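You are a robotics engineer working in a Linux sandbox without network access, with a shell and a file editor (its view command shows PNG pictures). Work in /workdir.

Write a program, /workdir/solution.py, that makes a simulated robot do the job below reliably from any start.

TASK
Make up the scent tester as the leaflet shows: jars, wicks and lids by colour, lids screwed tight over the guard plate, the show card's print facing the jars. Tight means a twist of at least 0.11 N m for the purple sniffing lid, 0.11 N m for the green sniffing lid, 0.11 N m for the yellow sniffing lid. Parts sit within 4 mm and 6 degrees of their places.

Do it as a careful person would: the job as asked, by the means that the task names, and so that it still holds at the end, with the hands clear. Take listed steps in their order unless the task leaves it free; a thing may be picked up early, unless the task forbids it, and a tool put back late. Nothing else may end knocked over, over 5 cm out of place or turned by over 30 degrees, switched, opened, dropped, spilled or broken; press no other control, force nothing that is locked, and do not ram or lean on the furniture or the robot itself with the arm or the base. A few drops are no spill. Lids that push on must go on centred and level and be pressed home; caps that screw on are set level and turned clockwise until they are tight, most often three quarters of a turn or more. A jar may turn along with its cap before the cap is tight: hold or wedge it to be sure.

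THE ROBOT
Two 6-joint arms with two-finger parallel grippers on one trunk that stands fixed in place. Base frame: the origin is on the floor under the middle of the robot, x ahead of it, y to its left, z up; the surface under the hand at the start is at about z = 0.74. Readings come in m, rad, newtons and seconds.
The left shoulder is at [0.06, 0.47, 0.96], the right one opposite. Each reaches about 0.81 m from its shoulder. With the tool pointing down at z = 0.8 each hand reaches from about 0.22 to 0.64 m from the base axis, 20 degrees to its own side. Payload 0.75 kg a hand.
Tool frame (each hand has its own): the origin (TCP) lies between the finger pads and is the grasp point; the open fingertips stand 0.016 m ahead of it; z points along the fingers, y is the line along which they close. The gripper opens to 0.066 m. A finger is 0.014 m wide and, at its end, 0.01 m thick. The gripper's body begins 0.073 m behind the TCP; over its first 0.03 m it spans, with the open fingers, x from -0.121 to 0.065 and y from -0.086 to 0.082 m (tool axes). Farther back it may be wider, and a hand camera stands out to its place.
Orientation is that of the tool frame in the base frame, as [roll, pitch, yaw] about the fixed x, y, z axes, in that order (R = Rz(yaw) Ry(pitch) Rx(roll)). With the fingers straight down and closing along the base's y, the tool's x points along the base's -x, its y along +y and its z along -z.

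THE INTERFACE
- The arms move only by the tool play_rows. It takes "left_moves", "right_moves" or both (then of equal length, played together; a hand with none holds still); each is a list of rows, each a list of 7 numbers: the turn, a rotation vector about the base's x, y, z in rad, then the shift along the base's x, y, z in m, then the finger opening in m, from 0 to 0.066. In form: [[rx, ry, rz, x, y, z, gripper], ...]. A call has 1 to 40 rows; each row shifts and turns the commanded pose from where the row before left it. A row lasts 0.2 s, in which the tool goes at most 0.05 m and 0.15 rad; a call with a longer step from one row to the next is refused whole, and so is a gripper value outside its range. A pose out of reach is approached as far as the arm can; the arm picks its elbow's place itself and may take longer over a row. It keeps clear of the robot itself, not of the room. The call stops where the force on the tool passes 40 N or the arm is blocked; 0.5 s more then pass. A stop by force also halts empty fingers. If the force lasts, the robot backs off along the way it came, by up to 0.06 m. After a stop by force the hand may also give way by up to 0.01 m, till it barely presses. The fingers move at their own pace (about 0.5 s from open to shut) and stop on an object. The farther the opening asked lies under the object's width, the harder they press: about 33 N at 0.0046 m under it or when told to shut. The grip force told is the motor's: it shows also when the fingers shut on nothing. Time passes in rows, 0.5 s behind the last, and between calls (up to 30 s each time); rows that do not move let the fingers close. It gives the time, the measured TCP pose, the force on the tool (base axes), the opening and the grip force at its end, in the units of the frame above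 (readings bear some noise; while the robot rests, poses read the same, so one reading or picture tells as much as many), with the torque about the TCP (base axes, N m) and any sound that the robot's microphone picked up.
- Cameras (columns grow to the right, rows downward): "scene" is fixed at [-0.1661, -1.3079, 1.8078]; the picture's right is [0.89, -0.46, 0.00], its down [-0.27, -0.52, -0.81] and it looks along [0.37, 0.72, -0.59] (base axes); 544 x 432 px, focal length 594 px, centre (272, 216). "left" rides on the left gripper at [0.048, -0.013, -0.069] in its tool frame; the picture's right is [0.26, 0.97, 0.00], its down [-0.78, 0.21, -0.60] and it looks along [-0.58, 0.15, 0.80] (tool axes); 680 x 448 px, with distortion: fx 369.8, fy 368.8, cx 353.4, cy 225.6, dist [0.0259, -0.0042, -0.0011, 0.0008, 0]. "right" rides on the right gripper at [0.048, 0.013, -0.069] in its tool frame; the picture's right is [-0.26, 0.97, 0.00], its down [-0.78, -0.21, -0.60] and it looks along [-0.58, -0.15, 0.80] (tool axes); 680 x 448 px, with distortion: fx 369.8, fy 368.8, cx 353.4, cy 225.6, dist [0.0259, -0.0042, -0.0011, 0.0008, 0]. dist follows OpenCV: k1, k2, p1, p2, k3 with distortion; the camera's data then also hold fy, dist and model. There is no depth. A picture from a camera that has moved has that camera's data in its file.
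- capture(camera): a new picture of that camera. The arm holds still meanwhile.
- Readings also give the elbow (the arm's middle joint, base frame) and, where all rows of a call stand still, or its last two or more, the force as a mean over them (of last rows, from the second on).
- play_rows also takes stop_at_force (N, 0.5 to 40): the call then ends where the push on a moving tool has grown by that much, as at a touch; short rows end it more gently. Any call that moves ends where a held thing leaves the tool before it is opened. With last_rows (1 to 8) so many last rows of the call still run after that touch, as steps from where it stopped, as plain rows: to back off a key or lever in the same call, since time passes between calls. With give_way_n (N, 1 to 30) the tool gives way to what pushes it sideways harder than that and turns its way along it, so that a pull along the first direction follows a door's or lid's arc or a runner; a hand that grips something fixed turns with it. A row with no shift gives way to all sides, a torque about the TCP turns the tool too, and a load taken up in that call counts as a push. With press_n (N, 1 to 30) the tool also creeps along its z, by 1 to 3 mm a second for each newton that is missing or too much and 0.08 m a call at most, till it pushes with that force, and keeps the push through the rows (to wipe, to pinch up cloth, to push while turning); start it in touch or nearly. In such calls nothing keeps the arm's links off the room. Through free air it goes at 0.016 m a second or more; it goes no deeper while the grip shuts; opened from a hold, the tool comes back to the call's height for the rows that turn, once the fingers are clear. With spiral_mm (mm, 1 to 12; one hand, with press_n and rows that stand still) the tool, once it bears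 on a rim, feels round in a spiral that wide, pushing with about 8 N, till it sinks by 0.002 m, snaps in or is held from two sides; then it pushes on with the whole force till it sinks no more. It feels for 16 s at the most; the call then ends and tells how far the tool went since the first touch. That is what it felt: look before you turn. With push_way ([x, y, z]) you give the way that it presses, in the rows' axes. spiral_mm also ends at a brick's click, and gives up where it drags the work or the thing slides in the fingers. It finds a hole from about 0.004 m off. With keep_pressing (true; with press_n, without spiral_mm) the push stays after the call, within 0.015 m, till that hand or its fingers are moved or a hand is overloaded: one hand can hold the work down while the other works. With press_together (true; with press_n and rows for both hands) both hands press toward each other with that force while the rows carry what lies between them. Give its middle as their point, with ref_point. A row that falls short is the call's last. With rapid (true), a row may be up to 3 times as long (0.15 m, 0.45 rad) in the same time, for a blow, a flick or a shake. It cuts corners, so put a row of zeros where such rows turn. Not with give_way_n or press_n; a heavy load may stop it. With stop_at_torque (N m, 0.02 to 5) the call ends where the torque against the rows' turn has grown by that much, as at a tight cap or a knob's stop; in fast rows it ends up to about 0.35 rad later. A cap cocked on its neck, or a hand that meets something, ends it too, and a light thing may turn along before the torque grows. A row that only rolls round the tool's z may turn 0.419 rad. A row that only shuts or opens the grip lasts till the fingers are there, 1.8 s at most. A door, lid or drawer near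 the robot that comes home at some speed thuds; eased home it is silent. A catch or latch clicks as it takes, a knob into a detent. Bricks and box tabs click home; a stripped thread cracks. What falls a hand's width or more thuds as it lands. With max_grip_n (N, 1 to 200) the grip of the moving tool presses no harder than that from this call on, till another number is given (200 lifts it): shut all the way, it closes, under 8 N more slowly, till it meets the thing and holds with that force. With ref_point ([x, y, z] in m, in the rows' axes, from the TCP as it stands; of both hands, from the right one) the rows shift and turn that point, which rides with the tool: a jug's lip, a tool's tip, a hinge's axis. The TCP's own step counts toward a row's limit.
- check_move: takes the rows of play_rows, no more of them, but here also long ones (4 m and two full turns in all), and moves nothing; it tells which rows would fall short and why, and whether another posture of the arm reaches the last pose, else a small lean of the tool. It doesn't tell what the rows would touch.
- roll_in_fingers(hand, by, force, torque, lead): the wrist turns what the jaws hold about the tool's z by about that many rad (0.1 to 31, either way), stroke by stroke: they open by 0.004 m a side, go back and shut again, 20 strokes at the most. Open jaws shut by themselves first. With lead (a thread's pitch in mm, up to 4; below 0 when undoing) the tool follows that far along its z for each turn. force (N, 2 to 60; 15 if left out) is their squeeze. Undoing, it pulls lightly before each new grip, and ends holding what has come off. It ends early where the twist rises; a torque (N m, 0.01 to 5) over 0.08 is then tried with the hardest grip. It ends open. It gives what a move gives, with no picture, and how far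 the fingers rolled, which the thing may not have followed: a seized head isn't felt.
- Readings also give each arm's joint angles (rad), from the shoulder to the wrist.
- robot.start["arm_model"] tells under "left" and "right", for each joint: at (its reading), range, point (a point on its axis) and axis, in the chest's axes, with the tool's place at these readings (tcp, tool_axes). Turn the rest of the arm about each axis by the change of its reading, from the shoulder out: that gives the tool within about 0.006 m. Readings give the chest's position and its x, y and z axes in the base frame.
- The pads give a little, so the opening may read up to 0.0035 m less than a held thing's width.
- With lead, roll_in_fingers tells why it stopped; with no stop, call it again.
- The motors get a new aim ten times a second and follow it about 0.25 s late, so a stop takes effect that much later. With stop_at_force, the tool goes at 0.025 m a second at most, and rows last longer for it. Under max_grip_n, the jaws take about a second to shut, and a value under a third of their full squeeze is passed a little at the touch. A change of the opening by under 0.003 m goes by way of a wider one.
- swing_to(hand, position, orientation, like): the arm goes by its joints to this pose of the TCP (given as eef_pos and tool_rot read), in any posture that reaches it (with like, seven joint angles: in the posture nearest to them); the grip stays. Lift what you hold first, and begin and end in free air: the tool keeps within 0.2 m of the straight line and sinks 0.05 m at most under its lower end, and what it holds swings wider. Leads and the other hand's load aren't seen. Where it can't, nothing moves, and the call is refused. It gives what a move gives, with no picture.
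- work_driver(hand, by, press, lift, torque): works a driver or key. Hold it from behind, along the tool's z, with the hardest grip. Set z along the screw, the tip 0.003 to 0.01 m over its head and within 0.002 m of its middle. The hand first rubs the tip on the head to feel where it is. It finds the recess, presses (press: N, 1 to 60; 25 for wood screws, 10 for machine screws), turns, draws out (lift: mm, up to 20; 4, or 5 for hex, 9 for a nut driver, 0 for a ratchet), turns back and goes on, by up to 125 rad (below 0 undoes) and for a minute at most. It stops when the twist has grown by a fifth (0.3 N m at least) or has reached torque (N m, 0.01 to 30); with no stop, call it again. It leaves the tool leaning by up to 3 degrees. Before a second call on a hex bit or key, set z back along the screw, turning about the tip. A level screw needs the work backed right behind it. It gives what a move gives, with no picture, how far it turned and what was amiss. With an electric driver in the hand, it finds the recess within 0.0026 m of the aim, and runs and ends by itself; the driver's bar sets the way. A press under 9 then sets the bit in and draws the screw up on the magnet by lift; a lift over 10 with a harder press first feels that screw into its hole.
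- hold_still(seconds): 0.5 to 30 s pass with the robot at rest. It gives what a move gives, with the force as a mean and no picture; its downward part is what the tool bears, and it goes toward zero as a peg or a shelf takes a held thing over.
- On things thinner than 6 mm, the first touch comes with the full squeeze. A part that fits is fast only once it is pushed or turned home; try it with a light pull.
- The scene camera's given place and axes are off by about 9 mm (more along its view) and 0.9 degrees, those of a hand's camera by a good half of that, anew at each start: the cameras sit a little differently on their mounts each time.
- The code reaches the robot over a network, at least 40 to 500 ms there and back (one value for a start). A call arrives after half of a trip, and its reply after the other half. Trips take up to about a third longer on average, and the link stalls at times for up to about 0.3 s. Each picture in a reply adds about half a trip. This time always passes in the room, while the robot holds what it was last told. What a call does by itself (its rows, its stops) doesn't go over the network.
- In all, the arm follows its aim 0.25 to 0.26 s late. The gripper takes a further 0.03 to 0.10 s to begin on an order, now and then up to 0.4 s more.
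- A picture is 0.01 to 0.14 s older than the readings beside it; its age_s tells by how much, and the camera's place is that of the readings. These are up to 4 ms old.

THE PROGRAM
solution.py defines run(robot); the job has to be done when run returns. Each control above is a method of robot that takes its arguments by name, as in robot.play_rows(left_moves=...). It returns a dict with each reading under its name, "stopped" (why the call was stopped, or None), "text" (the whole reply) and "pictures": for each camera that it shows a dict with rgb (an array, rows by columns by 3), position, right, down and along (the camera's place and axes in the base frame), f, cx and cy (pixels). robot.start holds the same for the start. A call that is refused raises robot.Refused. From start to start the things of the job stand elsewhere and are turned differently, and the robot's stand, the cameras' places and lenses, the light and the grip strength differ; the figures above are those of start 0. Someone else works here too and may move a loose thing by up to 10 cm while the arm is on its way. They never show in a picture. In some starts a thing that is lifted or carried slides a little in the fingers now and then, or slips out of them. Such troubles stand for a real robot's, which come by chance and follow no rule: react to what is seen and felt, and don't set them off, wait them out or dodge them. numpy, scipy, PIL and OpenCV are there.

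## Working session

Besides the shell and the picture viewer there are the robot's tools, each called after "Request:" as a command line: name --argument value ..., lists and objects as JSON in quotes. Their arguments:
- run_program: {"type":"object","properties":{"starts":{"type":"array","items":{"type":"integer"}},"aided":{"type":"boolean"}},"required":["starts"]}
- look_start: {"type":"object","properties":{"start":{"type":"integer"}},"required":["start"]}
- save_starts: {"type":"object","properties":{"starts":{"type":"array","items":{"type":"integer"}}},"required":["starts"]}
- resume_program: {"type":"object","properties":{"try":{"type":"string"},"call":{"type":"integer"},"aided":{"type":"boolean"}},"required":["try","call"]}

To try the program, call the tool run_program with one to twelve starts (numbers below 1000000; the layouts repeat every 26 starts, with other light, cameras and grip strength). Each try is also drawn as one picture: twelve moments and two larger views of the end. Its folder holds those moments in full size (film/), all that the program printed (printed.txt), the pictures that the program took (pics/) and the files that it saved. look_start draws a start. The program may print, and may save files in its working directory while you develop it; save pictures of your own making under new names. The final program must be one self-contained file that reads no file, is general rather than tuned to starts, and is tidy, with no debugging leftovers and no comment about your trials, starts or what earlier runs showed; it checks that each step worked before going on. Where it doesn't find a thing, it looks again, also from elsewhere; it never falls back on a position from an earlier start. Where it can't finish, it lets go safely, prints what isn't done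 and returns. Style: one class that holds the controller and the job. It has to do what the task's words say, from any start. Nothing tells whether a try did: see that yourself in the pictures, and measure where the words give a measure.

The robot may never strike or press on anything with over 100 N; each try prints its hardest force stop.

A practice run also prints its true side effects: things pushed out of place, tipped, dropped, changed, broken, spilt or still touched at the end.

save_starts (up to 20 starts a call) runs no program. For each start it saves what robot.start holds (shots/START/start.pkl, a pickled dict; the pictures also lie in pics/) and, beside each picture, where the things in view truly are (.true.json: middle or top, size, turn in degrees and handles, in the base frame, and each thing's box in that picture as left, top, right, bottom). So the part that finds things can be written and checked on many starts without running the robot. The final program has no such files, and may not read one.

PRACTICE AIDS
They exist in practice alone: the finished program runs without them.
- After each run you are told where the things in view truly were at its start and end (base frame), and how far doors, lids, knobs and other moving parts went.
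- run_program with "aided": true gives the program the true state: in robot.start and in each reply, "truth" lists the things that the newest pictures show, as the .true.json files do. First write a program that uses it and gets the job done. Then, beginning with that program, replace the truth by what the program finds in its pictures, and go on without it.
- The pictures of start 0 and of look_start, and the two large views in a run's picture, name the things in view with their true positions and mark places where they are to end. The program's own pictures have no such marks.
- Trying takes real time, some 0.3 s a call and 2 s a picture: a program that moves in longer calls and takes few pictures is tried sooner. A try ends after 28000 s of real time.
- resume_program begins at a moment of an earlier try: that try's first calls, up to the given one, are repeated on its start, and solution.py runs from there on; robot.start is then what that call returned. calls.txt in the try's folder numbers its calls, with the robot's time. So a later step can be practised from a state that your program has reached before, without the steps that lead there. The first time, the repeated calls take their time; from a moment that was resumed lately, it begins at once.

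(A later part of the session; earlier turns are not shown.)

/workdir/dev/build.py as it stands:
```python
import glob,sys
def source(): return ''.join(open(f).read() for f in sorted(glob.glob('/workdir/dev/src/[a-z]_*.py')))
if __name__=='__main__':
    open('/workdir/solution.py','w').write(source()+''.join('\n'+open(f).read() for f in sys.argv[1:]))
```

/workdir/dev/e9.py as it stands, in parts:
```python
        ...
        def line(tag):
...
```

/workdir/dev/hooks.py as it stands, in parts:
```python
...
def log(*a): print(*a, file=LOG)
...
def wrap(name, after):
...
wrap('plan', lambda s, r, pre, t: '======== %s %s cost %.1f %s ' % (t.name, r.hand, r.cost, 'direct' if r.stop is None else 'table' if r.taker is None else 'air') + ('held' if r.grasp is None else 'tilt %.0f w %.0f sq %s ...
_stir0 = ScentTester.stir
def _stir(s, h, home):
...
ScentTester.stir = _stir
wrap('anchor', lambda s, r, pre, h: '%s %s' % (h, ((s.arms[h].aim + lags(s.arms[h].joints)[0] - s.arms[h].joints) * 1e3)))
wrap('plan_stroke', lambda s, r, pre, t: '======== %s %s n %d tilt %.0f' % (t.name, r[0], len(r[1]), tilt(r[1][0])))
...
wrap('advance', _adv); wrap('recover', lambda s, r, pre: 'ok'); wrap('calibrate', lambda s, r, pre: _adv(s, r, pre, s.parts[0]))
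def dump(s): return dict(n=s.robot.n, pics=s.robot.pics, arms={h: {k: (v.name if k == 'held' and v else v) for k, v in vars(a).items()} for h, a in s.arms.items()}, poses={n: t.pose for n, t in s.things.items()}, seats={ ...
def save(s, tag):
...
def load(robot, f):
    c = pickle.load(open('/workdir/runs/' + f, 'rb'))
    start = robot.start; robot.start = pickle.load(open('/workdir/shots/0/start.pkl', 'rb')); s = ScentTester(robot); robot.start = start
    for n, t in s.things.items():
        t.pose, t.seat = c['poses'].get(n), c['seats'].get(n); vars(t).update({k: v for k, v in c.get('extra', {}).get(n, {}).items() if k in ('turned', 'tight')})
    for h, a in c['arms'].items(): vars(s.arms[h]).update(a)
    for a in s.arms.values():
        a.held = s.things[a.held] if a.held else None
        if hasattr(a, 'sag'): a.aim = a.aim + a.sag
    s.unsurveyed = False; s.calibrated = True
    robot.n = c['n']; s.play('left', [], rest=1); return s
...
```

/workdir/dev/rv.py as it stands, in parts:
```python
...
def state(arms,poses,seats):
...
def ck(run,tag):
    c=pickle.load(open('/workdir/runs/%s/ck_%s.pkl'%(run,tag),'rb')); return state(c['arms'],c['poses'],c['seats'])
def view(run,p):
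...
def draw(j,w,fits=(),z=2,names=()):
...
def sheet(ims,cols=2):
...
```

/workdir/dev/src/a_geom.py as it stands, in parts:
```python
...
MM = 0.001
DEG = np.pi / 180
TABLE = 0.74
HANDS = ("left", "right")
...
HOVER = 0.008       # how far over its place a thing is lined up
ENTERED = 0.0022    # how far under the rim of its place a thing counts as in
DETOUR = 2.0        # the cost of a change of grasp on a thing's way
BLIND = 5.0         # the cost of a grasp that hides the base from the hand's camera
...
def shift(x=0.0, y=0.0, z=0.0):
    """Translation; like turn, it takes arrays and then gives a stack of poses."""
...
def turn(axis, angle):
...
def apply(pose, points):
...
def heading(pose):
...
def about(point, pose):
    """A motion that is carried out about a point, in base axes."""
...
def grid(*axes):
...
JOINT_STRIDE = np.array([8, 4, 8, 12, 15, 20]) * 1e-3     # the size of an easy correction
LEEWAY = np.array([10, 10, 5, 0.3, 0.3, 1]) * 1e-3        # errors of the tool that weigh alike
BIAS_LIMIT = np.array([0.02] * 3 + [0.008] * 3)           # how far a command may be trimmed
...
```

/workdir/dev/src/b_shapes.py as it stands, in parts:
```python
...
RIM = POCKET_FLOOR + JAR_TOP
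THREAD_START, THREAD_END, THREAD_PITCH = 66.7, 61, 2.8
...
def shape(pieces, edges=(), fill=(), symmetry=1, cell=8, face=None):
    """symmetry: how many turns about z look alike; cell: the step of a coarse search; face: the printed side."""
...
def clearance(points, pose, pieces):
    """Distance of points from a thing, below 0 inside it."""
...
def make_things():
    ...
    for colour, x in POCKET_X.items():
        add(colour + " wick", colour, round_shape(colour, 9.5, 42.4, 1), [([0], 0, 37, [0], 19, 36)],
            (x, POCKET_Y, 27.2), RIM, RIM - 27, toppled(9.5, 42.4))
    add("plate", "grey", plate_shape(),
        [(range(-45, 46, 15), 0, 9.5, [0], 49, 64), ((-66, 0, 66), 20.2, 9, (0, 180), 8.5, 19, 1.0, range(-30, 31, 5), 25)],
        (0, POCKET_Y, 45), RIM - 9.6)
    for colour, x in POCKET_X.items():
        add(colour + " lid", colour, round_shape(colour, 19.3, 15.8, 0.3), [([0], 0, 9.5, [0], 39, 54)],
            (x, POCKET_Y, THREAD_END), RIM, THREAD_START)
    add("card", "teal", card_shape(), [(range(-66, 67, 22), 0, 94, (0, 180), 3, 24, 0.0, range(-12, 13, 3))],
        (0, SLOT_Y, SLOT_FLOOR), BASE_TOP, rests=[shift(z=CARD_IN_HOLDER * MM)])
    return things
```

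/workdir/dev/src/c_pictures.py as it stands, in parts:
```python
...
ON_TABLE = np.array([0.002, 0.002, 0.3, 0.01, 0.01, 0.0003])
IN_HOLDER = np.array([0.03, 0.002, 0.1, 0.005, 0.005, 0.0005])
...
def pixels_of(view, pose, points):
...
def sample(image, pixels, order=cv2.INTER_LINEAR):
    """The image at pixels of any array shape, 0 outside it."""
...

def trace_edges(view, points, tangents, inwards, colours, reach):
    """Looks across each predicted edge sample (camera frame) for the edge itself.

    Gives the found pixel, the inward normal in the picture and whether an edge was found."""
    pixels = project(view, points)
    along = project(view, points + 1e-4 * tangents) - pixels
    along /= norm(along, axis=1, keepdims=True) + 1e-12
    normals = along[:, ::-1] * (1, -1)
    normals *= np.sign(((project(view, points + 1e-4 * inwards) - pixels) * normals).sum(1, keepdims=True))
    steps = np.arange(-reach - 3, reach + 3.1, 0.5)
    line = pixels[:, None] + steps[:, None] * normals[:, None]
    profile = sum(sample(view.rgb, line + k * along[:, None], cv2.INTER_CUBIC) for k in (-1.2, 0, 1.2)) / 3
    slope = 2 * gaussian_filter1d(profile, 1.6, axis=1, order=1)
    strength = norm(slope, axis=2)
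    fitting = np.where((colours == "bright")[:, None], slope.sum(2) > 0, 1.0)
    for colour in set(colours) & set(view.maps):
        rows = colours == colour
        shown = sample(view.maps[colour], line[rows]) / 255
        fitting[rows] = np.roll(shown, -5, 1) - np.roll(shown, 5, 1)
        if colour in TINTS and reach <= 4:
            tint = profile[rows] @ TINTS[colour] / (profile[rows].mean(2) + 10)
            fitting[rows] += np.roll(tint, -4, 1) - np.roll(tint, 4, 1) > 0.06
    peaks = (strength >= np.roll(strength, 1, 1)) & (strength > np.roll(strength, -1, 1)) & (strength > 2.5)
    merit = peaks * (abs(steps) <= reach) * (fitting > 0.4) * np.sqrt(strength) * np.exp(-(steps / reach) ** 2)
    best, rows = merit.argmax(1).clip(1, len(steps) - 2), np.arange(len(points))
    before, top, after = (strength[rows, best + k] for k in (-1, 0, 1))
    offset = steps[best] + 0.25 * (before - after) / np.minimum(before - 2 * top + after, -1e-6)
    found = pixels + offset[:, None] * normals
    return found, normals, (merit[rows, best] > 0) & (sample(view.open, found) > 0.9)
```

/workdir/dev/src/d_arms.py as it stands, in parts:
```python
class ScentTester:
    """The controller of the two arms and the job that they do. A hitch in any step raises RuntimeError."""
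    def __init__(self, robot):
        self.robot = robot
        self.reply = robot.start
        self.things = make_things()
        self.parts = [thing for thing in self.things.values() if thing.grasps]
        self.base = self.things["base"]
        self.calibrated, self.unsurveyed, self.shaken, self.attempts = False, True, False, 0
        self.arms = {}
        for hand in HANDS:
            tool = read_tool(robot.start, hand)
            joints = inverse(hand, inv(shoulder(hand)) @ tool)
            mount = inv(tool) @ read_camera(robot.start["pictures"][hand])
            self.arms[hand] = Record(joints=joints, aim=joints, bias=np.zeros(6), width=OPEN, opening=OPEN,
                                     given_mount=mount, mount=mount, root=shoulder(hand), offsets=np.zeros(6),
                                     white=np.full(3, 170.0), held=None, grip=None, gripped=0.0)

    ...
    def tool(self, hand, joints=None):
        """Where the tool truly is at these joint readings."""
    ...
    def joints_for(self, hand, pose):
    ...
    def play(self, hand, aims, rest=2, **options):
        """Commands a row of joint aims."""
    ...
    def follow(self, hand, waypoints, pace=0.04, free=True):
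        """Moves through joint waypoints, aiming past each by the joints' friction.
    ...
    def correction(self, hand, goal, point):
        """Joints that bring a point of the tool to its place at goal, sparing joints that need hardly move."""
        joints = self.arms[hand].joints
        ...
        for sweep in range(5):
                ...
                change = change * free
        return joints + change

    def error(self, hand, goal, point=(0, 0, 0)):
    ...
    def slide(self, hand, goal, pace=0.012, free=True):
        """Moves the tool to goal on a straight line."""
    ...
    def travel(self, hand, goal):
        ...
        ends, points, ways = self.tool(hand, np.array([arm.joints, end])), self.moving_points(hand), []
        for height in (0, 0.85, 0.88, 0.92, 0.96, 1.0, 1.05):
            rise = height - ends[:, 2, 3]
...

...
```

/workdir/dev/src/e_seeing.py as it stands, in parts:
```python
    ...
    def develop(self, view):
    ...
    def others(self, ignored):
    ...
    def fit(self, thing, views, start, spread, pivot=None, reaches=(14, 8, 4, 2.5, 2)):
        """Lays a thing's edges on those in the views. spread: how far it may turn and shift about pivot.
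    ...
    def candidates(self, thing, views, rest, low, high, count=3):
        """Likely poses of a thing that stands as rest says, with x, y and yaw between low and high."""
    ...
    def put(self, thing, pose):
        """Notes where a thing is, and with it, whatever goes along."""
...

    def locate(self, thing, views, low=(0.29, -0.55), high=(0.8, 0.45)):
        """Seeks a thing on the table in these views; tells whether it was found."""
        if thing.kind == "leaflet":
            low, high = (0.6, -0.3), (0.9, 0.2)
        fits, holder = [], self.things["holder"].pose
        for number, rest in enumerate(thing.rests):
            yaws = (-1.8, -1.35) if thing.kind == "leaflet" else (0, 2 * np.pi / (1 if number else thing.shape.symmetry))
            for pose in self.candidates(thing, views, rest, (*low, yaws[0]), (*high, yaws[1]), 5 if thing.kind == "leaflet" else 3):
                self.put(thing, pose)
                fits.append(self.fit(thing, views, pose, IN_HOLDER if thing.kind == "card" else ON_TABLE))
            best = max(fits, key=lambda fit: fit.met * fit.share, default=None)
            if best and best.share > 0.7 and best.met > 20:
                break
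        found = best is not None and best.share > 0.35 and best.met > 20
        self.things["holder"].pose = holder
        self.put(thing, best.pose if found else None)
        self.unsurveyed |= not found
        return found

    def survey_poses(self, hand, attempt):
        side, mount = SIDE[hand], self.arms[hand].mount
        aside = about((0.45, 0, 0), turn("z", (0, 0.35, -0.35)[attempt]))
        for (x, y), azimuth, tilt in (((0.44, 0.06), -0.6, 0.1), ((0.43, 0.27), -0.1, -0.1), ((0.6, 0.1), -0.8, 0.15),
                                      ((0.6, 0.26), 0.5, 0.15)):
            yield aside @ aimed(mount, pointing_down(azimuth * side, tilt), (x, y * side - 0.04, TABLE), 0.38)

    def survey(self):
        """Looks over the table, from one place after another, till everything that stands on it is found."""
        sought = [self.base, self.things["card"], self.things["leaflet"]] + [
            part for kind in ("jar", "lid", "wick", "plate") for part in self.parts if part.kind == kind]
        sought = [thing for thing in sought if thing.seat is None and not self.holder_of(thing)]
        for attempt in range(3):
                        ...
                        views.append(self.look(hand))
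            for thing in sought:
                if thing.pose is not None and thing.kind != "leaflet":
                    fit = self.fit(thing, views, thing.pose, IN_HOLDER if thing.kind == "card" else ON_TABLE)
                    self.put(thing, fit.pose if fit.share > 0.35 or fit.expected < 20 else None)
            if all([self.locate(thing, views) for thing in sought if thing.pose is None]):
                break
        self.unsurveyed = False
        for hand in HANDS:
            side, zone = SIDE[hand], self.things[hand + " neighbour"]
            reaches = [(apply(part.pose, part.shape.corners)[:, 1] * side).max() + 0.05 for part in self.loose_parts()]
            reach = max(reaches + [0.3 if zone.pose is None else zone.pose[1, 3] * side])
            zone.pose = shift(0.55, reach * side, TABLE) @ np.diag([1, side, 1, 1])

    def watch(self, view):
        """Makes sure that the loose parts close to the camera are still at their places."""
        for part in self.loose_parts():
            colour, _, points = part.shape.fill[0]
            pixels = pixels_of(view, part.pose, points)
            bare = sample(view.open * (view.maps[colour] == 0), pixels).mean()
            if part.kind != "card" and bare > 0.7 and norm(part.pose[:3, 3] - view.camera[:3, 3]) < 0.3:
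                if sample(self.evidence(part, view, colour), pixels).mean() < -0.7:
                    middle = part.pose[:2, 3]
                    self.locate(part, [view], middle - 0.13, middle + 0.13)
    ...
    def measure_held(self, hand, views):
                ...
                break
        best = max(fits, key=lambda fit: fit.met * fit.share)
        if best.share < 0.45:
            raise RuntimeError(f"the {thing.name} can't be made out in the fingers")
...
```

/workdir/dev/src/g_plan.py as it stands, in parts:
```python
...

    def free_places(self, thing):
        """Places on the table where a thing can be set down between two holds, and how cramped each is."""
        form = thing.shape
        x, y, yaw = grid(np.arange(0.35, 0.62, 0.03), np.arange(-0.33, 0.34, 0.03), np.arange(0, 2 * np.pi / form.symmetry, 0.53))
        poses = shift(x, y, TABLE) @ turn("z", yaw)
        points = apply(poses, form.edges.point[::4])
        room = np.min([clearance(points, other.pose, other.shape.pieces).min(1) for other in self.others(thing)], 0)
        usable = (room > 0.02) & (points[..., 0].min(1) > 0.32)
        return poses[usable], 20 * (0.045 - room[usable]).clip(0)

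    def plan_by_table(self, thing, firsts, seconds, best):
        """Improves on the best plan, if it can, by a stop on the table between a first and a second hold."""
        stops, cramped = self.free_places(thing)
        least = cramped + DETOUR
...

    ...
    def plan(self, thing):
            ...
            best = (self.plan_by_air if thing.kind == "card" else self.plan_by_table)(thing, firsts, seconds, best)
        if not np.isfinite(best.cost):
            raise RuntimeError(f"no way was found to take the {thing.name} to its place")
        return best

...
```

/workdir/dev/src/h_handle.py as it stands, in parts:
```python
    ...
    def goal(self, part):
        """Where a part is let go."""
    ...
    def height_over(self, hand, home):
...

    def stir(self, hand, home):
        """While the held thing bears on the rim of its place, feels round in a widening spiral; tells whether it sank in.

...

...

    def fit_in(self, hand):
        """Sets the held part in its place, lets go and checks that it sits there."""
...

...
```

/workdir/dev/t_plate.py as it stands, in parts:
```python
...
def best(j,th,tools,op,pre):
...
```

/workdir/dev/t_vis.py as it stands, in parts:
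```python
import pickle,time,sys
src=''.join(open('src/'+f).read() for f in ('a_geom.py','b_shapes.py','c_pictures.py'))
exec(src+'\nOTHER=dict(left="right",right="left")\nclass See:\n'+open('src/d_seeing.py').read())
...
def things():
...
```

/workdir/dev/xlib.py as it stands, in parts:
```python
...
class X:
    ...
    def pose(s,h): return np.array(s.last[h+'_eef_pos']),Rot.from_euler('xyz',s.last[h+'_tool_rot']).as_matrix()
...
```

```bash
cd /workdir/dev; cat > ed.py <<'EOF'
def sub(f, old, new, n=1):
    f=f if '/' in f else '/workdir/dev/src/'+f
    s=open(f).read(); assert s.count(old)>=1, (f, old); open(f,'w').write(s.replace(old,new,n))
def between(f, a, b, new):
    f=f if '/' in f else '/workdir/dev/src/'+f
    s=open(f).read(); i=s.index(a); j=s.index(b,i) if b else len(s); open(f,'w').write(s[:i]+new+s[j:])
EOF
python3 - <<'EOF'
from ed import *
between('h_handle.py','    def stir(','    def fit_in(','''    def jiggle(self, hand, home):
        """Circles the foot of a held thing that bears on a rim, while its aim goes a little deeper and toward home."""
        arm = self.arms[hand]
        x, y, _ = 1.5 * self.error(hand, home, arm.grip[:3, 3])[3:].clip(-2 * MM, 2 * MM)
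        change = self.joints_for(hand, shift(x, y, -MM) @ self.tool(hand)) - arm.joints
        share = np.linspace(0, 1, 21)[1:, None]
        swings = np.sin(2 * np.pi * (share * (2.5, 0, 0, 0, 2.5, 1.5) + (0, 0, 0, 0, 0.25, 0))) * JIGGLE
        self.play(hand, arm.aim + np.minimum(2 * share, 1) * change + np.sqrt(np.sin(np.pi * share).clip(0)) * swings, rest=1)

    def sink(self, hand, home, height, limit):
        """Lowers the held thing gently toward a height over home; tells whether it gets under limit."""
        self.slide(hand, shift(z=height) @ home, pace=0.005, free=False)
        for _ in range(3):
            if self.height_over(hand, home) > limit:
                self.jiggle(hand, home)
        return self.height_over(hand, home) <= limit

    def lower(self, hand, home):
        """Sinks the held thing into its place, and starts a lid on its thread; tells whether it got there."""
        thing = self.arms[hand].held
        if not self.sink(hand, home, thing.guide - 3.5 * MM, thing.guide - 2.2 * MM):
            return False
        if thing.kind == "lid":
            self.sink(hand, home, -MM, 3 * MM)
            turns = about(self.goal(thing)[:3, 3], turn("z", np.linspace(0, -0.5, 5)[1:]))
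            self.follow(hand, self.joints_for(hand, shift(z=-2 * MM) @ turns @ home), free=False)
            thing.turned = 0.5
            return True
        return (self.sink(hand, home, thing.guide - 8 * MM, thing.guide - 5 * MM) and self.sink(hand, home, -2 * MM, 4 * MM)
                and (self.height_over(hand, home) < 2 * MM or self.sink(hand, home, -6 * MM, 2.5 * MM)))

''')
sub('a_geom.py','ENTERED = 0.0022    # how far under the rim of its place a thing counts as in\n','')
sub('a_geom.py','LEEWAY =','JIGGLE = np.array([8, 0, 0, 0, 13, 20]) * 1e-3            # swings that circle the tool by about 2 mm\nLEEWAY =')
sub('b_shapes.py','THREAD_END), RIM, THREAD_START)','THREAD_END), RIM + 1, THREAD_START)')
between('g_plan.py','    def free_places','    def plan_by_table','''    def free_places(self, thing):
        """Places on the table where a thing can be set down between two holds, and how cramped each is."""
        form = thing.shape
        x, y, yaw = grid(np.arange(0.3, 0.7, 0.025), np.arange(-0.4, 0.4, 0.025), np.arange(0, 2 * np.pi / form.symmetry, 0.53))
        poses = shift(x, y, TABLE) @ turn("z", yaw)
        sides = ConvexHull(self.footprints).equations
        beyond = apply(poses, form.corners[::1 + len(form.corners) // 40])[..., :2] @ sides[:, :2].T + sides[:, 2]
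        poses = poses[beyond.max((1, 2)) < 0]
        points = apply(poses, form.edges.point[::4])
        room = np.min([clearance(points, other.pose, other.shape.pieces).min(1) for other in self.others(thing)], 0)
        return poses[room > 0.02], 20 * (0.045 - room[room > 0.02]).clip(0)

''')
sub('d_arms.py','''        self.arms = {}
''','''        self.footprints = np.empty((0, 2))      # the table surely spans these points
        self.arms = {}
''')
sub('d_arms.py','for height in (0, 0.85, 0.88, 0.92, 0.96, 1.0, 1.05):','for height in (0, 0.85, 0.88, 0.92, 0.96, 1.0, 1.05)[3 * self.unsurveyed:]:')
sub('e_seeing.py','''        self.unsurveyed = False
''','''        self.unsurveyed = False
        if not len(self.footprints) and all(thing.pose is not None for thing in sought):
            self.footprints = np.vstack([apply(thing.pose, thing.shape.corners)[:, :2] for thing in [self.base] + self.parts])
''')
sub('e_seeing.py','found = best is not None and best.share > 0.35 and best.met > 20','found = best is not None and best.share > (0.35 if len(views) > 1 else 0.7) and best.met > 20')
sub('g_plan.py','''        if not np.isfinite(best.cost):
''','''        if not np.isfinite(best.cost):
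            self.unsurveyed = True
''')
s=open('hooks.py').read(); i=s.index('_stir0 ='); j=s.index("wrap('anchor'")
s=s[:i]+'''def _where(s, h, home):
    a = s.arms[h]; e = -s.error(h, home, a.grip[:3, 3])[3:] / MM; e[2] -= a.held.guide / MM; return '(%.1f %.1f %.1f)' % tuple(e)
_sink0, _jig0 = ScentTester.sink, ScentTester.jiggle
def _jig(s, h, home): s.trail.append(_where(s, h, home)); _jig0(s, h, home)
def _sink(s, h, home, height, limit):
    s.trail = []; r = _sink0(s, h, home, height, limit); t = s.arms[h].held
    log('%4d p%-3d %6.1f sink %s to %.0f %s n=%d %s' % (s.robot.n, s.robot.pics, s.robot.clock, t.name, (height - t.guide) / MM, r, len(s.trail), ' '.join(s.trail + [_where(s, h, home)]))); return r
ScentTester.sink, ScentTester.jiggle = _sink, _jig
'''+s[j:]
s=s.replace("def dump(s): return dict(","def dump(s): return dict(footprints=s.footprints, ").replace("s.calibrated = True","s.calibrated = True; s.footprints = c.get('footprints', s.footprints)")
open('hooks.py','w').write(s)
sub('./t_plan.py',"    return j\n","    j.footprints=np.vstack([apply(t.pose,t.shape.corners)[:,:2] for t in [j.base]+j.parts]); j.unsurveyed=False\n    return j\n")
sub('./rv.py',"return state(c['arms'],c['poses'],c['seats'])","j=state(c['arms'],c['poses'],c['seats']); j.footprints=c.get('footprints'); return j")
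EOF
(python3 t_plan.py $(seq 0 12) > /tmp/a.txt &  python3 t_plan.py $(seq 13 25) > /tmp/b.txt; wait); cat /tmp/a.txt /tmp/b.txt
```

```text
0 pj:L38(4) gj:R30(3) yj:L7>R23(2) pw:L23(2) gw:L52(6) yw:L45(4) pp:R7ns>R7(1) pl:R7(1)@R7/29 gl:R7(1)@R0/51 yl:R0(1)@R0/51 cc:R7(1) 8s
1 pj:L15(2) gj:L0(1) yj:L7(1) pw:L7(1) gw:L7(1) yw:L7(1) pp:L30(3) pl:R30(3)@L0/51 gl:R15(2)@L0/51 yl:R7(1)@R0/51 cc:R30(3) 4s
2 pj:L0(1) gj:L7(1) yj:L23(2) pw:L-7(1) gw:L7(1) yw:L15(2) pp:L15ns>L7(1) pl:R30(3)@L0/51 gl:R15(2)@L0/51 yl:R7(1)@R7/31 cc:R38(3) 4s
3 pj:L30(3) gj:L23(3) yj:L23(2) pw:L30(3) gw:L38(4) yw:L23(2) pp:R15ns>R15(1) pl:R0(1)@R0/51 gl:R15(1)@R0/51 yl:R15(1)@R15/17 cc:R0s(2) 3s
4 pj:L30n(5) gj:L23(3) yj:L38(4) pw:L30(3) gw:L23(2) yw:L7(2) pp:L23ns>L15(1) pl:R0(1)@R0/51 gl:R7(1)@R7/31 yl:R23(2)@L7/25 cc:R52s~23(12) 3s
5 pj:L52n(9) gj:R45(5) yj:L30(3) pw:L15>R15(2) gw:L38(4) yw:L23(2) pp:R15ns>R30(6) pl:R23(2)@R23/18 gl:R15(1)@R0/48 yl:R0(1)@R0/51 cc:R7s(7) 4s
6 pj:L23(2) gj:R23(2) yj:L0>R30(3) pw:L15(2) gw:L30(3) yw:L45(5) pp:L15ns>L23(2) pl:R15(1)@R15/23 gl:R15(1)@R0/51 yl:R0(1)@R0/51 cc:R15(1) 5s
7 pj:L30(3) gj:L15(2) yj:L0(1) pw:L30(3) gw:L15(2) yw:L7(1) pp:L7ns>L15(1) pl:R7(1)@R7/29 gl:R7(1)@R7/29 yl:R7(1)@L0/51 cc:R7(1) 3s
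8 pj:L38(5) gj:L23(3) yj:L7>R30(3) pw:L30(3) gw:L23(2) yw:L0>R15(2) pp:FAIL pl:R15(1)@L15/27 gl:R7(1)@R0/51 yl:R0(1)@R0/51 cc:R-30s(4) 4s
9 pj:L30n(4) gj:R15(2) yj:L7>R7(1) pw:L15(2) gw:L30(3) yw:R38(4) pp:L30ns>R23(2) pl:R7(1)@R0/51 gl:R7(1)@R0/51 yl:R0(1)@R0/51 cc:R15s(3) 5s
10 pj:L30(3) gj:L15(2) yj:L15(2) pw:L23(3) gw:L15(2) yw:L7(1) pp:L15ns>L23(2) pl:R0(1)@R0/51 gl:R15(1)@R0/51 yl:R15(1)@L15/25 cc:R-7(1) 4s
11 pj:L30(3) gj:L23(2) yj:L38n(5) pw:L23(2) gw:L45(5) yw:L38(4) pp:R23(5) pl:R7(1)@L0/51 gl:R7(1)@R0/51 yl:R0(1)@R0/51 cc:R23(2) 6s
12 pj:L23(2) gj:L23(2) yj:L30n(5) pw:L7(2) gw:L15(2) yw:L30(3) pp:L30ns>L15(1) pl:R23(2)@L7/31 gl:R15(1)@R15/23 yl:R0(1)@R0/51 cc:R23(2) 6s
13 pj:L30(3) gj:L15(2) yj:L30(4) pw:L7(1) gw:L15(2) yw:L30(3) pp:L23ns>L15(1) pl:R23(2)@L0/51 gl:R15(1)@R15/24 yl:R0(1)@R0/51 cc:R23(2) 5s
14 pj:R30n(4) gj:R7(1) yj:L23>R7(2) pw:R23(2) gw:L23>R7(1) yw:L38(4) pp:R15ns>R23(2) pl:R0(1)@R0/51 gl:R7(1)@R0/51 yl:R7(1)@R0/51 cc:R0s(1) 7s
15 pj:L15(2) gj:L0(1) yj:L0(1) pw:L7(2) gw:L30(3) yw:L7(1) pp:L23(2) pl:R30(3)@L0/51 gl:R23(2)@L0/51 yl:R7(1)@L0/51 cc:R23(2) 4s
16 pj:L38n(6) gj:R23(2) yj:L15(2) pw:L0>R15(2) gw:L23(3) yw:L7(2) pp:R30ns>L23(2) pl:R7(1)@R7/25 gl:R7(1)@R0/51 yl:R0(1)@R0/51 cc:R0(1) 5s
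17 pj:L45n(7) gj:L23(3) yj:L0>R23(2) pw:L15(2) gw:L23(2) yw:L7>R15(2) pp:L30ns>L30(3) pl:R0(1)@R0/51 gl:R7(1)@R0/51 yl:R15(1)@R15/19 cc:R-22~23(6) 4s
18 pj:L23>R0(1) gj:R7(2) yj:L23(3) pw:L7>R7(1) gw:L30(3) yw:L15(2) pp:R15ns>R7(1) pl:R0(1)@R0/51 gl:R15(1)@R0/51 yl:R15(2)@R15/19 cc:R0(1) 5s
19 pj:R7(2) gj:L-22(2) yj:L7(2) pw:L30(3) gw:L38(4) yw:L7(1) pp:R23ns>R15(1) pl:R0(1)@R0/51 gl:R15(1)@R0/51 yl:R7(1)@L0/51 cc:R0(1) 4s
20 pj:L23(2) gj:L30n(4) yj:L15>R23(2) pw:L15(2) gw:L30(3) yw:R7(1) pp:R15ns>R30(4) pl:R15(1)@R15/23 gl:R7(1)@R0/51 yl:R0(1)@R0/51 cc:R15(1) 4s
21 pj:L15(2) gj:L15(2) yj:L30(4) pw:L7(1) gw:L23(2) yw:L23(3) pp:FAIL pl:R30(3)@L0/51 gl:R23(2)@L15/19 yl:R7(1)@R0/51 cc:R30(2) 2s
22 pj:L45(5) gj:R15(2) yj:R15(2) pw:L38(3) gw:L45(5) yw:R30(3) pp:R-30ns>R7(1) pl:R-7(1)@R0/51 gl:R0(1)@R0/51 yl:R0(1)@R0/51 cc:R0(1) 4s
23 pj:L7(2) gj:L15(2) yj:L30n(4) pw:L7(1) gw:L30(3) yw:L30(3) pp:R38ns>R23(3) pl:R15(1)@L0/51 gl:R7(1)@R0/51 yl:R0(1)@R0/51 cc:R7(1) 3s
24 pj:L38(4) gj:R23(2) yj:L7>R15(2) pw:L23(2) gw:L38(4) yw:L0>R7(1) pp:R30ns>R30(3) pl:R7(1)@R15/27 gl:R0(1)@R0/51 yl:R0(1)@R0/51 cc:R15(1) 7s
25 pj:L45n(8) gj:L30(3) yj:L30>R7(2) pw:L15(2) gw:L30(3) yw:R30(3) pp:R38(4) pl:R0(1)@R0/51 gl:R7(1)@R0/51 yl:R0(1)@R0/51 cc:R0s~30(6) 7s
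```

```bash
cd /workdir/dev; python3 - <<'EOF'
from ed import *
sub('e_seeing.py','''        if not len(self.footprints) and all(thing.pose is not None for thing in sought):
            self.footprints = np.vstack([apply(thing.pose, thing.shape.corners)[:, :2] for thing in [self.base] + self.parts])
''','')
sub('e_seeing.py','''            zone.pose = shift(0.55, reach * side, TABLE) @ np.diag([1, side, 1, 1])
''','''            zone.pose = shift(0.55, reach * side, TABLE) @ np.diag([1, side, 1, 1])
        self.map_table(views)

    def map_table(self, views):
        """Notes points of this work place that lie well inside the table's edges."""
        right, left = (self.things[hand + " neighbour"].pose[1, 3] for hand in HANDS[::-1])
        cells = np.stack(np.broadcast_arrays(np.arange(0.2, 0.8, 0.005)[:, None], np.arange(right, left, 0.005), TABLE), -1)
        bare = sum(sample(view.open * (view.maps["table"] > 0), pixels_of(view, np.eye(4), cells)) for view in views) > 0.9
        inner = cv2.erode(bare.astype(np.uint8), np.ones((9, 9)), borderValue=0) > 0
        self.table_top = np.vstack([self.table_top, cells[inner, :2]])
''')
sub('d_arms.py','''        self.footprints = np.empty((0, 2))      # the table surely spans these points
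''','''        self.table_top = np.empty((0, 2))
''')
sub('g_plan.py','''        sides = ConvexHull(self.footprints).equations
''','''        sides = ConvexHull(np.vstack([self.table_top, apply(self.base.pose, self.base.shape.corners)[:, :2]])).equations
''')
s=open('hooks.py').read().replace('footprints','table_top'); open('hooks.py','w').write(s)
s=open('rv.py').read().replace("c.get('footprints')","c.get('table_top')").replace('footprints','table_top'); open('rv.py','w').write(s)
sub('./t_plan.py',"j.footprints=np.vstack([apply(t.pose,t.shape.corners)[:,:2] for t in [j.base]+j.parts]);","x0={5:.42,8:.37}.get(s,.32); j.table_top=np.stack(grid((x0,.75),(P[:,1].min()-.03,P[:,1].max()+.03)),-1);")
EOF
cat > /tmp/t2.py <<'EOF'
import sys; sys.path.insert(0,'/workdir/dev')
from rv import *
ims=[]
for run in ('020_start5','020_start0','020_start2','020_start4','019_start17','019_start25'):
    tag=sorted(glob.glob('/workdir/runs/%s/ck_*'%run))[1].split('ck_')[1][:-4]; j=ck(run,tag); n=pickle.load(open('/workdir/runs/%s/ck_%s.pkl'%(run,tag),'rb'))['pics']
    V=[]
    for p in range(n-7,n+1):
        k,w=view(run,p); k.calibrated=True; k.develop(w); V.append(w)
    j.table_top=np.empty((0,2)); j.map_table(V); print(run,j.table_top.min(0),j.table_top.max(0))
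    im=np.zeros((330,450,3),np.uint8); P=lambda q:(int((.45-q[1])*500),int((.83-q[0])*500))
    for q in j.table_top: cv2.circle(im,P(q),1,(90,120,160),-1)
    for t in j.others(None):
        cv2.polylines(im,[cv2.convexHull(np.array([P(q) for q in apply(t.pose,t.shape.corners)]))],True,(255,255,255),1)
    for q in j.free_places(j.parts[0])[0]: cv2.circle(im,P(q[:,3]),1,(0,255,0),-1)
    ims.append(im)
sheet(ims,3)
EOF
python3 /tmp/t2.py; python3 t_plan.py 5 8 21
```

```text
020_start5 [  0.41  -0.49] [  0.78   0.23]
020_start0 [  0.32  -0.48] [  0.78   0.23]
020_start2 [  0.32  -0.35] [  0.78   0.37]
020_start4 [  0.32  -0.35] [  0.78   0.29]
019_start17 [  0.32  -0.34] [  0.78   0.28]
019_start25 [  0.32  -0.44] [  0.78   0.24]
5 pj:L52n(9) gj:R45(5) yj:L30(3) pw:L15>R15(2) gw:L38(4) yw:L23(2) pp:R15ns>R30(3) pl:R23(2)@R23/18 gl:R15(1)@R0/48 yl:R0(1)@R0/51 cc:R7s(7) 9s
8 pj:L38(5) gj:L23(3) yj:L7>R23(2) pw:L30(3) gw:L23(2) yw:L0>R15(2) pp:R15ns>L15(1) pl:R15(1)@L15/27 gl:R7(1)@R0/51 yl:R0(1)@R0/51 cc:R-30s(4) 9s
21 pj:L15(2) gj:L15(2) yj:L30(4) pw:L7(1) gw:L23(2) yw:L23(3) pp:R7ns>L15(1) pl:R30(3)@L0/51 gl:R23(2)@L15/19 yl:R7(1)@R0/51 cc:R30(2) 6s
```

View /tmp/o.png

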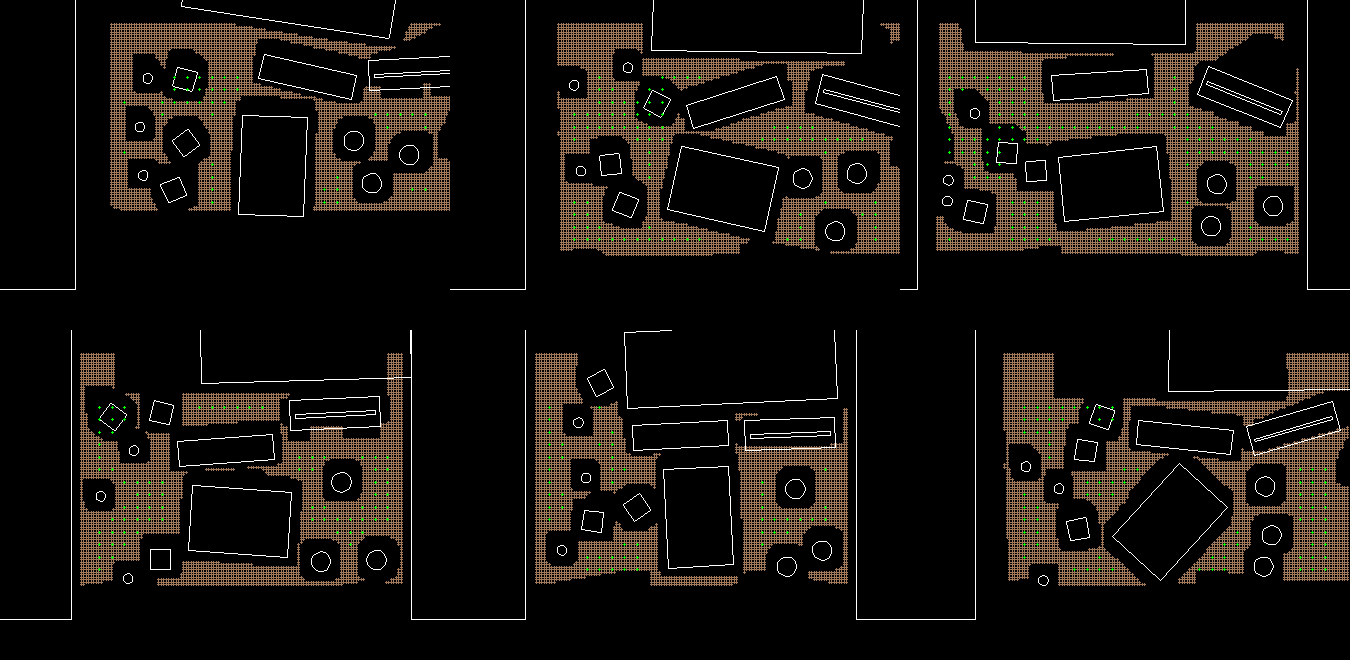

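```bash
cd /workdir/dev; cat > sv.py <<'EOF'
from rv import *
def survey_of(run):
    tag=sorted(glob.glob('/workdir/runs/%s/ck_*'%run))[1].split('ck_')[1][:-4]; j=ck(run,tag); n=pickle.load(open('/workdir/runs/%s/ck_%s.pkl'%(run,tag),'rb'))['pics']
    V=[]
    for p in range(n-7,n+1):
        k,w=view(run,p); k.calibrated=True; k.develop(w); V.append(w)
    return j,V
EOF
cat > /tmp/t2.py <<'EOF'
import sys; sys.path.insert(0,'/workdir/dev')
from sv import *
ims=[]
for run in ('019_start25','020_start4','020_start5'):
    j,V=survey_of(run); L=j.things['leaflet']; print(run,L.pose[:3,3],heading(L.pose)/DEG)
    for n,t in j.things.items():
        if n not in('base','card','holder','leaflet'): t.pose=None
    P=L.pose
    for p in j.candidates(L,V,np.eye(4),(.6,-.3,-1.8),(.9,.2,-1.35),5):
        L.pose=p; f=j.fit(L,V,p,ON_TABLE); print('  ',p[:2,3],'%.0f'%(heading(p)/DEG),f.pose[:2,3],'%.0f'%(heading(f.pose)/DEG),'%.2f'%f.share,f.met)
    L.pose=P
    for k in (2,6): ims.append(draw(j,V[k],z=1,names=['leaflet']))
sheet(ims,2)
EOF
python3 /tmp/t2.py
```

```text
019_start25 [  0.71  -0.30   0.74] -89.39921713590523
   [  0.71  -0.25] -88 [  0.71  -0.25] -90 0.55 603
   [  0.71  -0.30] -88 [  0.71  -0.30] -89 0.75 755
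   [  0.71  -0.02] -92 [  0.71  -0.02] -91 0.53 647
   [  0.70  -0.25] -92 [  0.71  -0.26] -91 0.57 588
   [  0.70  -0.22] -90 [  0.71  -0.23] -91 0.61 661
020_start4 [  0.73  -0.16   0.74] -88.42240110759371
   [  0.73  -0.20] -88 [  0.73  -0.20] -87 0.44 409
   [  0.73  -0.17] -87 [  0.73  -0.16] -88 0.54 523
   [  0.73  -0.29] -88 [  0.74  -0.30] -87 0.37 310
   [  0.72  -0.13] -90 [  0.73  -0.13] -90 0.58 486
   [  0.68  -0.16] -100 [  0.69  -0.17] -102 0.24 235
020_start5 [  0.79  -0.12   0.74] -98.96225336971509
   [  0.79  -0.12] -100 [  0.79  -0.12] -99 0.99 1097
   [  0.79  -0.10] -100 [  0.79  -0.11] -99 0.80 887
   [  0.78  -0.13] -98 [  0.79  -0.12] -99 0.99 1097
   [  0.78  -0.15] -97 [  0.79  -0.14] -99 0.64 691
   [  0.78  -0.18] -97 [  0.78  -0.17] -99 0.64 656
```

View /tmp/o.png

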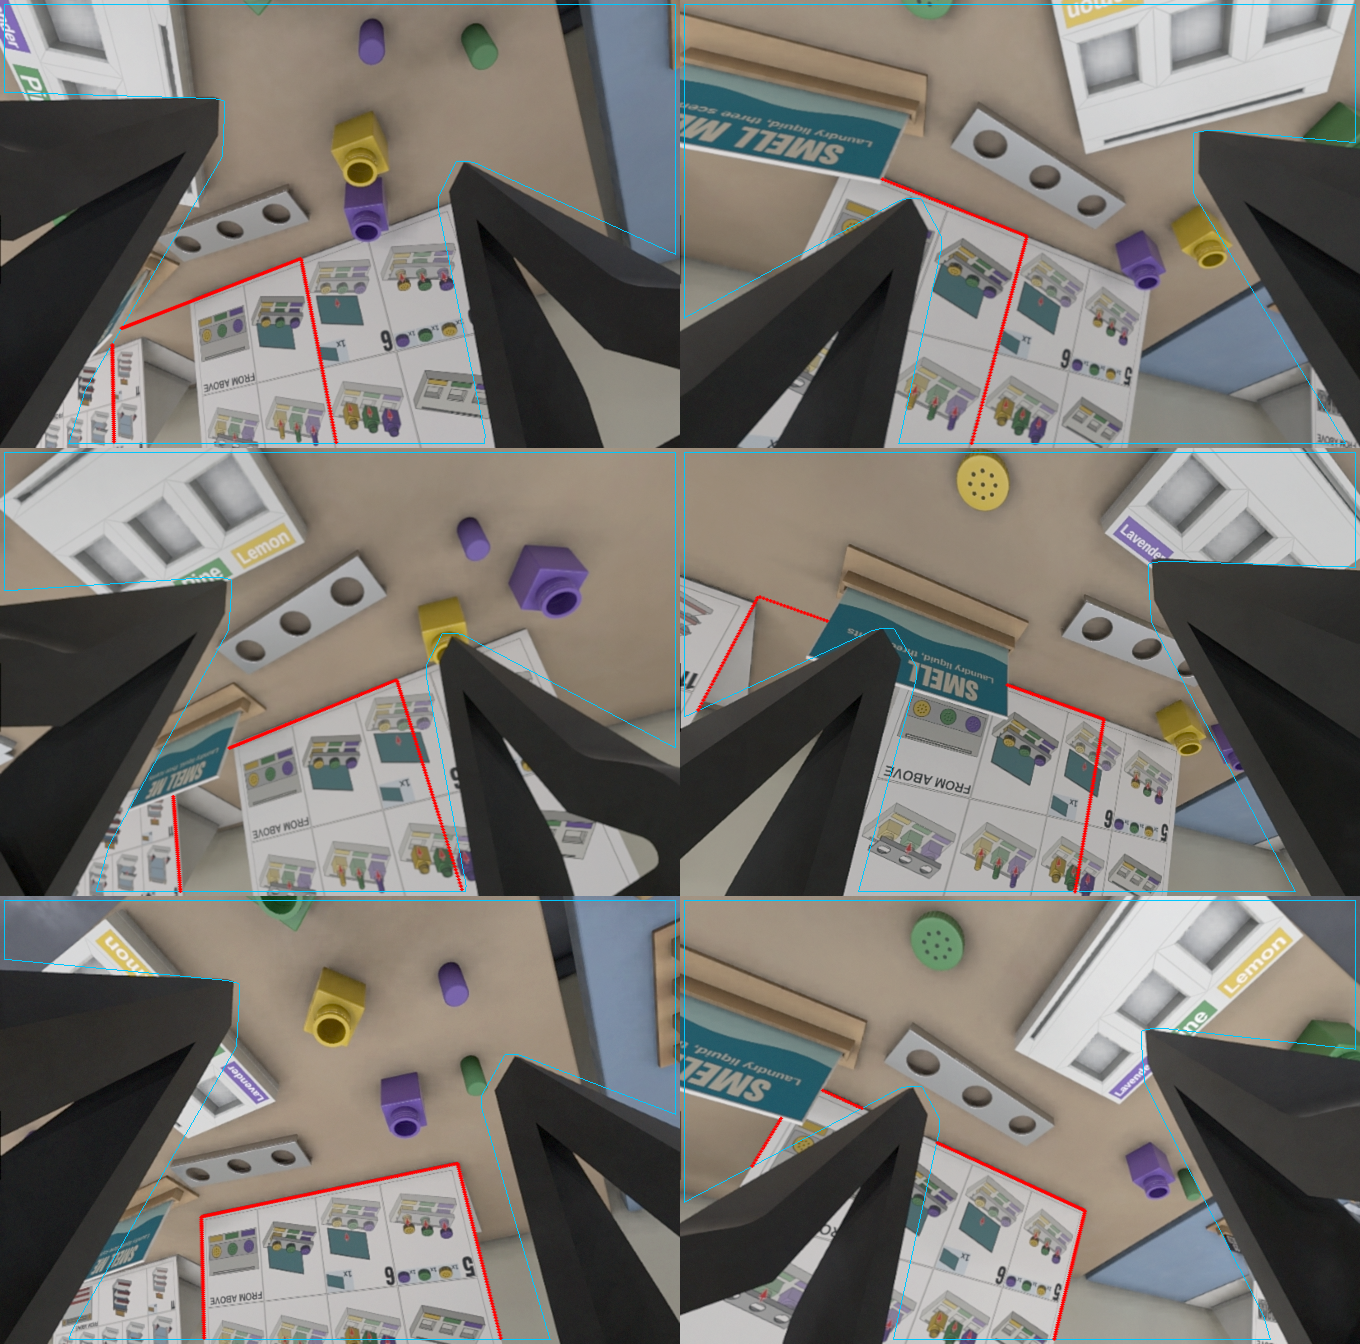

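```bash
cd /workdir/dev; python3 - <<'EOF'
from ed import *
between('e_seeing.py','    def locate(','    def survey_poses','''    def locate(self, thing, views, low=(0.29, -0.55), high=(0.8, 0.45)):
        """Seeks a thing on the table in these views; tells whether it was found."""
        fits, holder, best = [], self.things["holder"].pose, None
        for number, rest in enumerate(thing.rests):
            yaws = (0, 2 * np.pi / (1 if number else thing.shape.symmetry))
            for pose in self.candidates(thing, views, rest, (*low, yaws[0]), (*high, yaws[1])):
                self.put(thing, pose)
                fits.append(self.fit(thing, views, pose, IN_HOLDER if thing.kind == "card" else ON_TABLE))
            best = best_of(fits)
            if best and best.share > 0.7 and best.met > 20:
                break
        found = best is not None and best.share > (0.35 if len(views) > 1 else 0.7) and best.met > 20
        self.things["holder"].pose = holder
        self.put(thing, best.pose if found else None)
        self.unsurveyed |= not found
        return found

    def locate_leaflet(self, views):
        """Finds the line of the leaflet's foot at the back of the table, and then its place along that line."""
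        leaflet = self.things["leaflet"]
        poses = self.candidates(leaflet, views, np.eye(4), (0.6, -0.3, -1.8), (0.9, 0.2, -1.35), 5)
        best = line = best_of([self.fit(leaflet, views, pose, ON_TABLE) for pose in poses])
        for along in sorted(np.arange(-0.27, 0.28, 0.015), key=abs) if line else ():
            if best.share < 0.85:
                best = best_of([best, self.fit(leaflet, views, line.pose @ shift(along), ON_TABLE, reaches=(14, 6, 2.5))])
        leaflet.pose = best.pose if best and best.share > 0.35 else None

''')
sub('e_seeing.py','''        sought = [self.base, self.things["card"], self.things["leaflet"]] + [
            part for kind in ("jar", "lid", "wick", "plate") for part in self.parts if part.kind == kind]
''','''        leaflet = self.things["leaflet"]
        sought = [self.base] + [part for kind in ("card", "jar", "lid", "wick", "plate") for part in self.parts if part.kind == kind]
''')
sub('e_seeing.py','''                if thing.pose is not None and thing.kind != "leaflet":
''','''                if thing.pose is not None:
''')
sub('e_seeing.py','''            if all([self.locate(thing, views) for thing in sought if thing.pose is None]):
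                break
''','''            for thing in sought:
                if thing.pose is None:
                    self.locate(thing, views)
                if leaflet.pose is None and thing.kind == "card":
                    self.locate_leaflet(views)
            if all(thing.pose is not None for thing in sought + [leaflet]):
                break
''')
sub('e_seeing.py','best = max(fits, key=lambda fit: fit.met * fit.share)\n','best = best_of(fits)\n')
sub('f_calib.py','best = max(fits, key=lambda fit: fit.met * fit.share, default=None)','best = best_of(fits)')
sub('c_pictures.py','def trace_edges(','''def best_of(fits):
    return max(fits, key=lambda fit: fit.met * fit.share, default=None)


def trace_edges(''')
EOF
cat > /tmp/t2.py <<'EOF'
import sys; sys.path.insert(0,'/workdir/dev')
from sv import *
for run in sys.argv[1:]:
    try: j,V=survey_of(run)
    except Exception as e: print(run,'skip'); continue
    L=j.things['leaflet']; P=L.pose
    for n,t in j.things.items():
        if n not in('base','card','holder'): t.pose=None
    t0=time.time(); j.locate_leaflet(V); f=j.fit(L,V,L.pose,ON_TABLE)
    print(run,P[:2,3],'->',L.pose[:2,3],'%.0f'%(heading(L.pose)/DEG),'%.2f'%f.share,f.met,'base',j.base.pose[:2,3],'%.0fs'%(time.time()-t0),flush=True)
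EOF
R=$(cd ../runs; ls -d 01[6-9]_start* 020_start*); echo $R; python3 /tmp/t2.py $R
```

```text
016_start15 017_start1 017_start15 018_start0 018_start1 018_start2 019_start0 019_start17 019_start2 019_start25 019_start4 019_start5 020_start0 020_start2 020_start4 020_start5
016_start15 skip
017_start1 skip
017_start15 skip
018_start0 [  0.73  -0.16] -> [  0.73  -0.16] -91 0.98 1155 base [  0.45  -0.10] 4s
018_start1 [  0.74   0.05] -> [  0.74   0.05] -91 0.99 1153 base [  0.42   0.07] 4s
018_start2 [  0.74   0.09] -> [  0.74   0.09] -90 0.95 1161 base [  0.46   0.03] 4s
019_start0 [  0.73  -0.16] -> [  0.73  -0.16] -91 0.99 1175 base [  0.45  -0.10] 4s
019_start17 [  0.68  -0.12] -> [  0.68  -0.12] -87 0.98 1013 base [  0.46  -0.05] 4s
019_start2 [  0.74   0.09] -> [  0.74   0.09] -90 0.95 1152 base [  0.46   0.03] 3s
019_start25 [  0.71  -0.30] -> [  0.71  -0.09] -91 0.94 1068 base [  0.45  -0.09] 9s
019_start4 [  0.73  -0.23] -> [  0.72  -0.01] -89 0.94 886 base [  0.45  -0.03] 10s
019_start5 [  0.79  -0.12] -> [  0.79  -0.12] -99 0.99 1093 base [  0.50  -0.09] 3s
020_start0 [  0.73  -0.16] -> [  0.73  -0.16] -91 0.97 1152 base [  0.45  -0.10] 4s
020_start2 [  0.74   0.09] -> [  0.74   0.09] -90 1.00 1210 base [  0.46   0.03] 4s
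020_start4 [  0.73  -0.16] -> [  0.73  -0.02] -89 0.88 833 base [  0.45  -0.03] 8s
020_start5 [  0.79  -0.12] -> [  0.79  -0.12] -99 0.99 1097 base [  0.50  -0.10] 3s
```

```bash
cd /workdir/dev; python3 build.py hooks.py; cat > sumry.sh <<'EOF'
#!/bin/bash
# usage: sumry.sh RUNNO [max lines]
for d in /workdir/runs/$1_start*; do echo "== $(basename $d) $(tail -1 $d/calls.txt | cut -d' ' -f1-3)"; grep -E '^!!|STOP|SOUND|Error|sink.*(False|n=[1-9])' $d/log.txt | sed -E 's/ +/ /g; s/ p[0-9]+ [0-9.]+ sink//' | cut -c1-150 | head -${2:-14}; done
EOF
```

```text
(no output)
```

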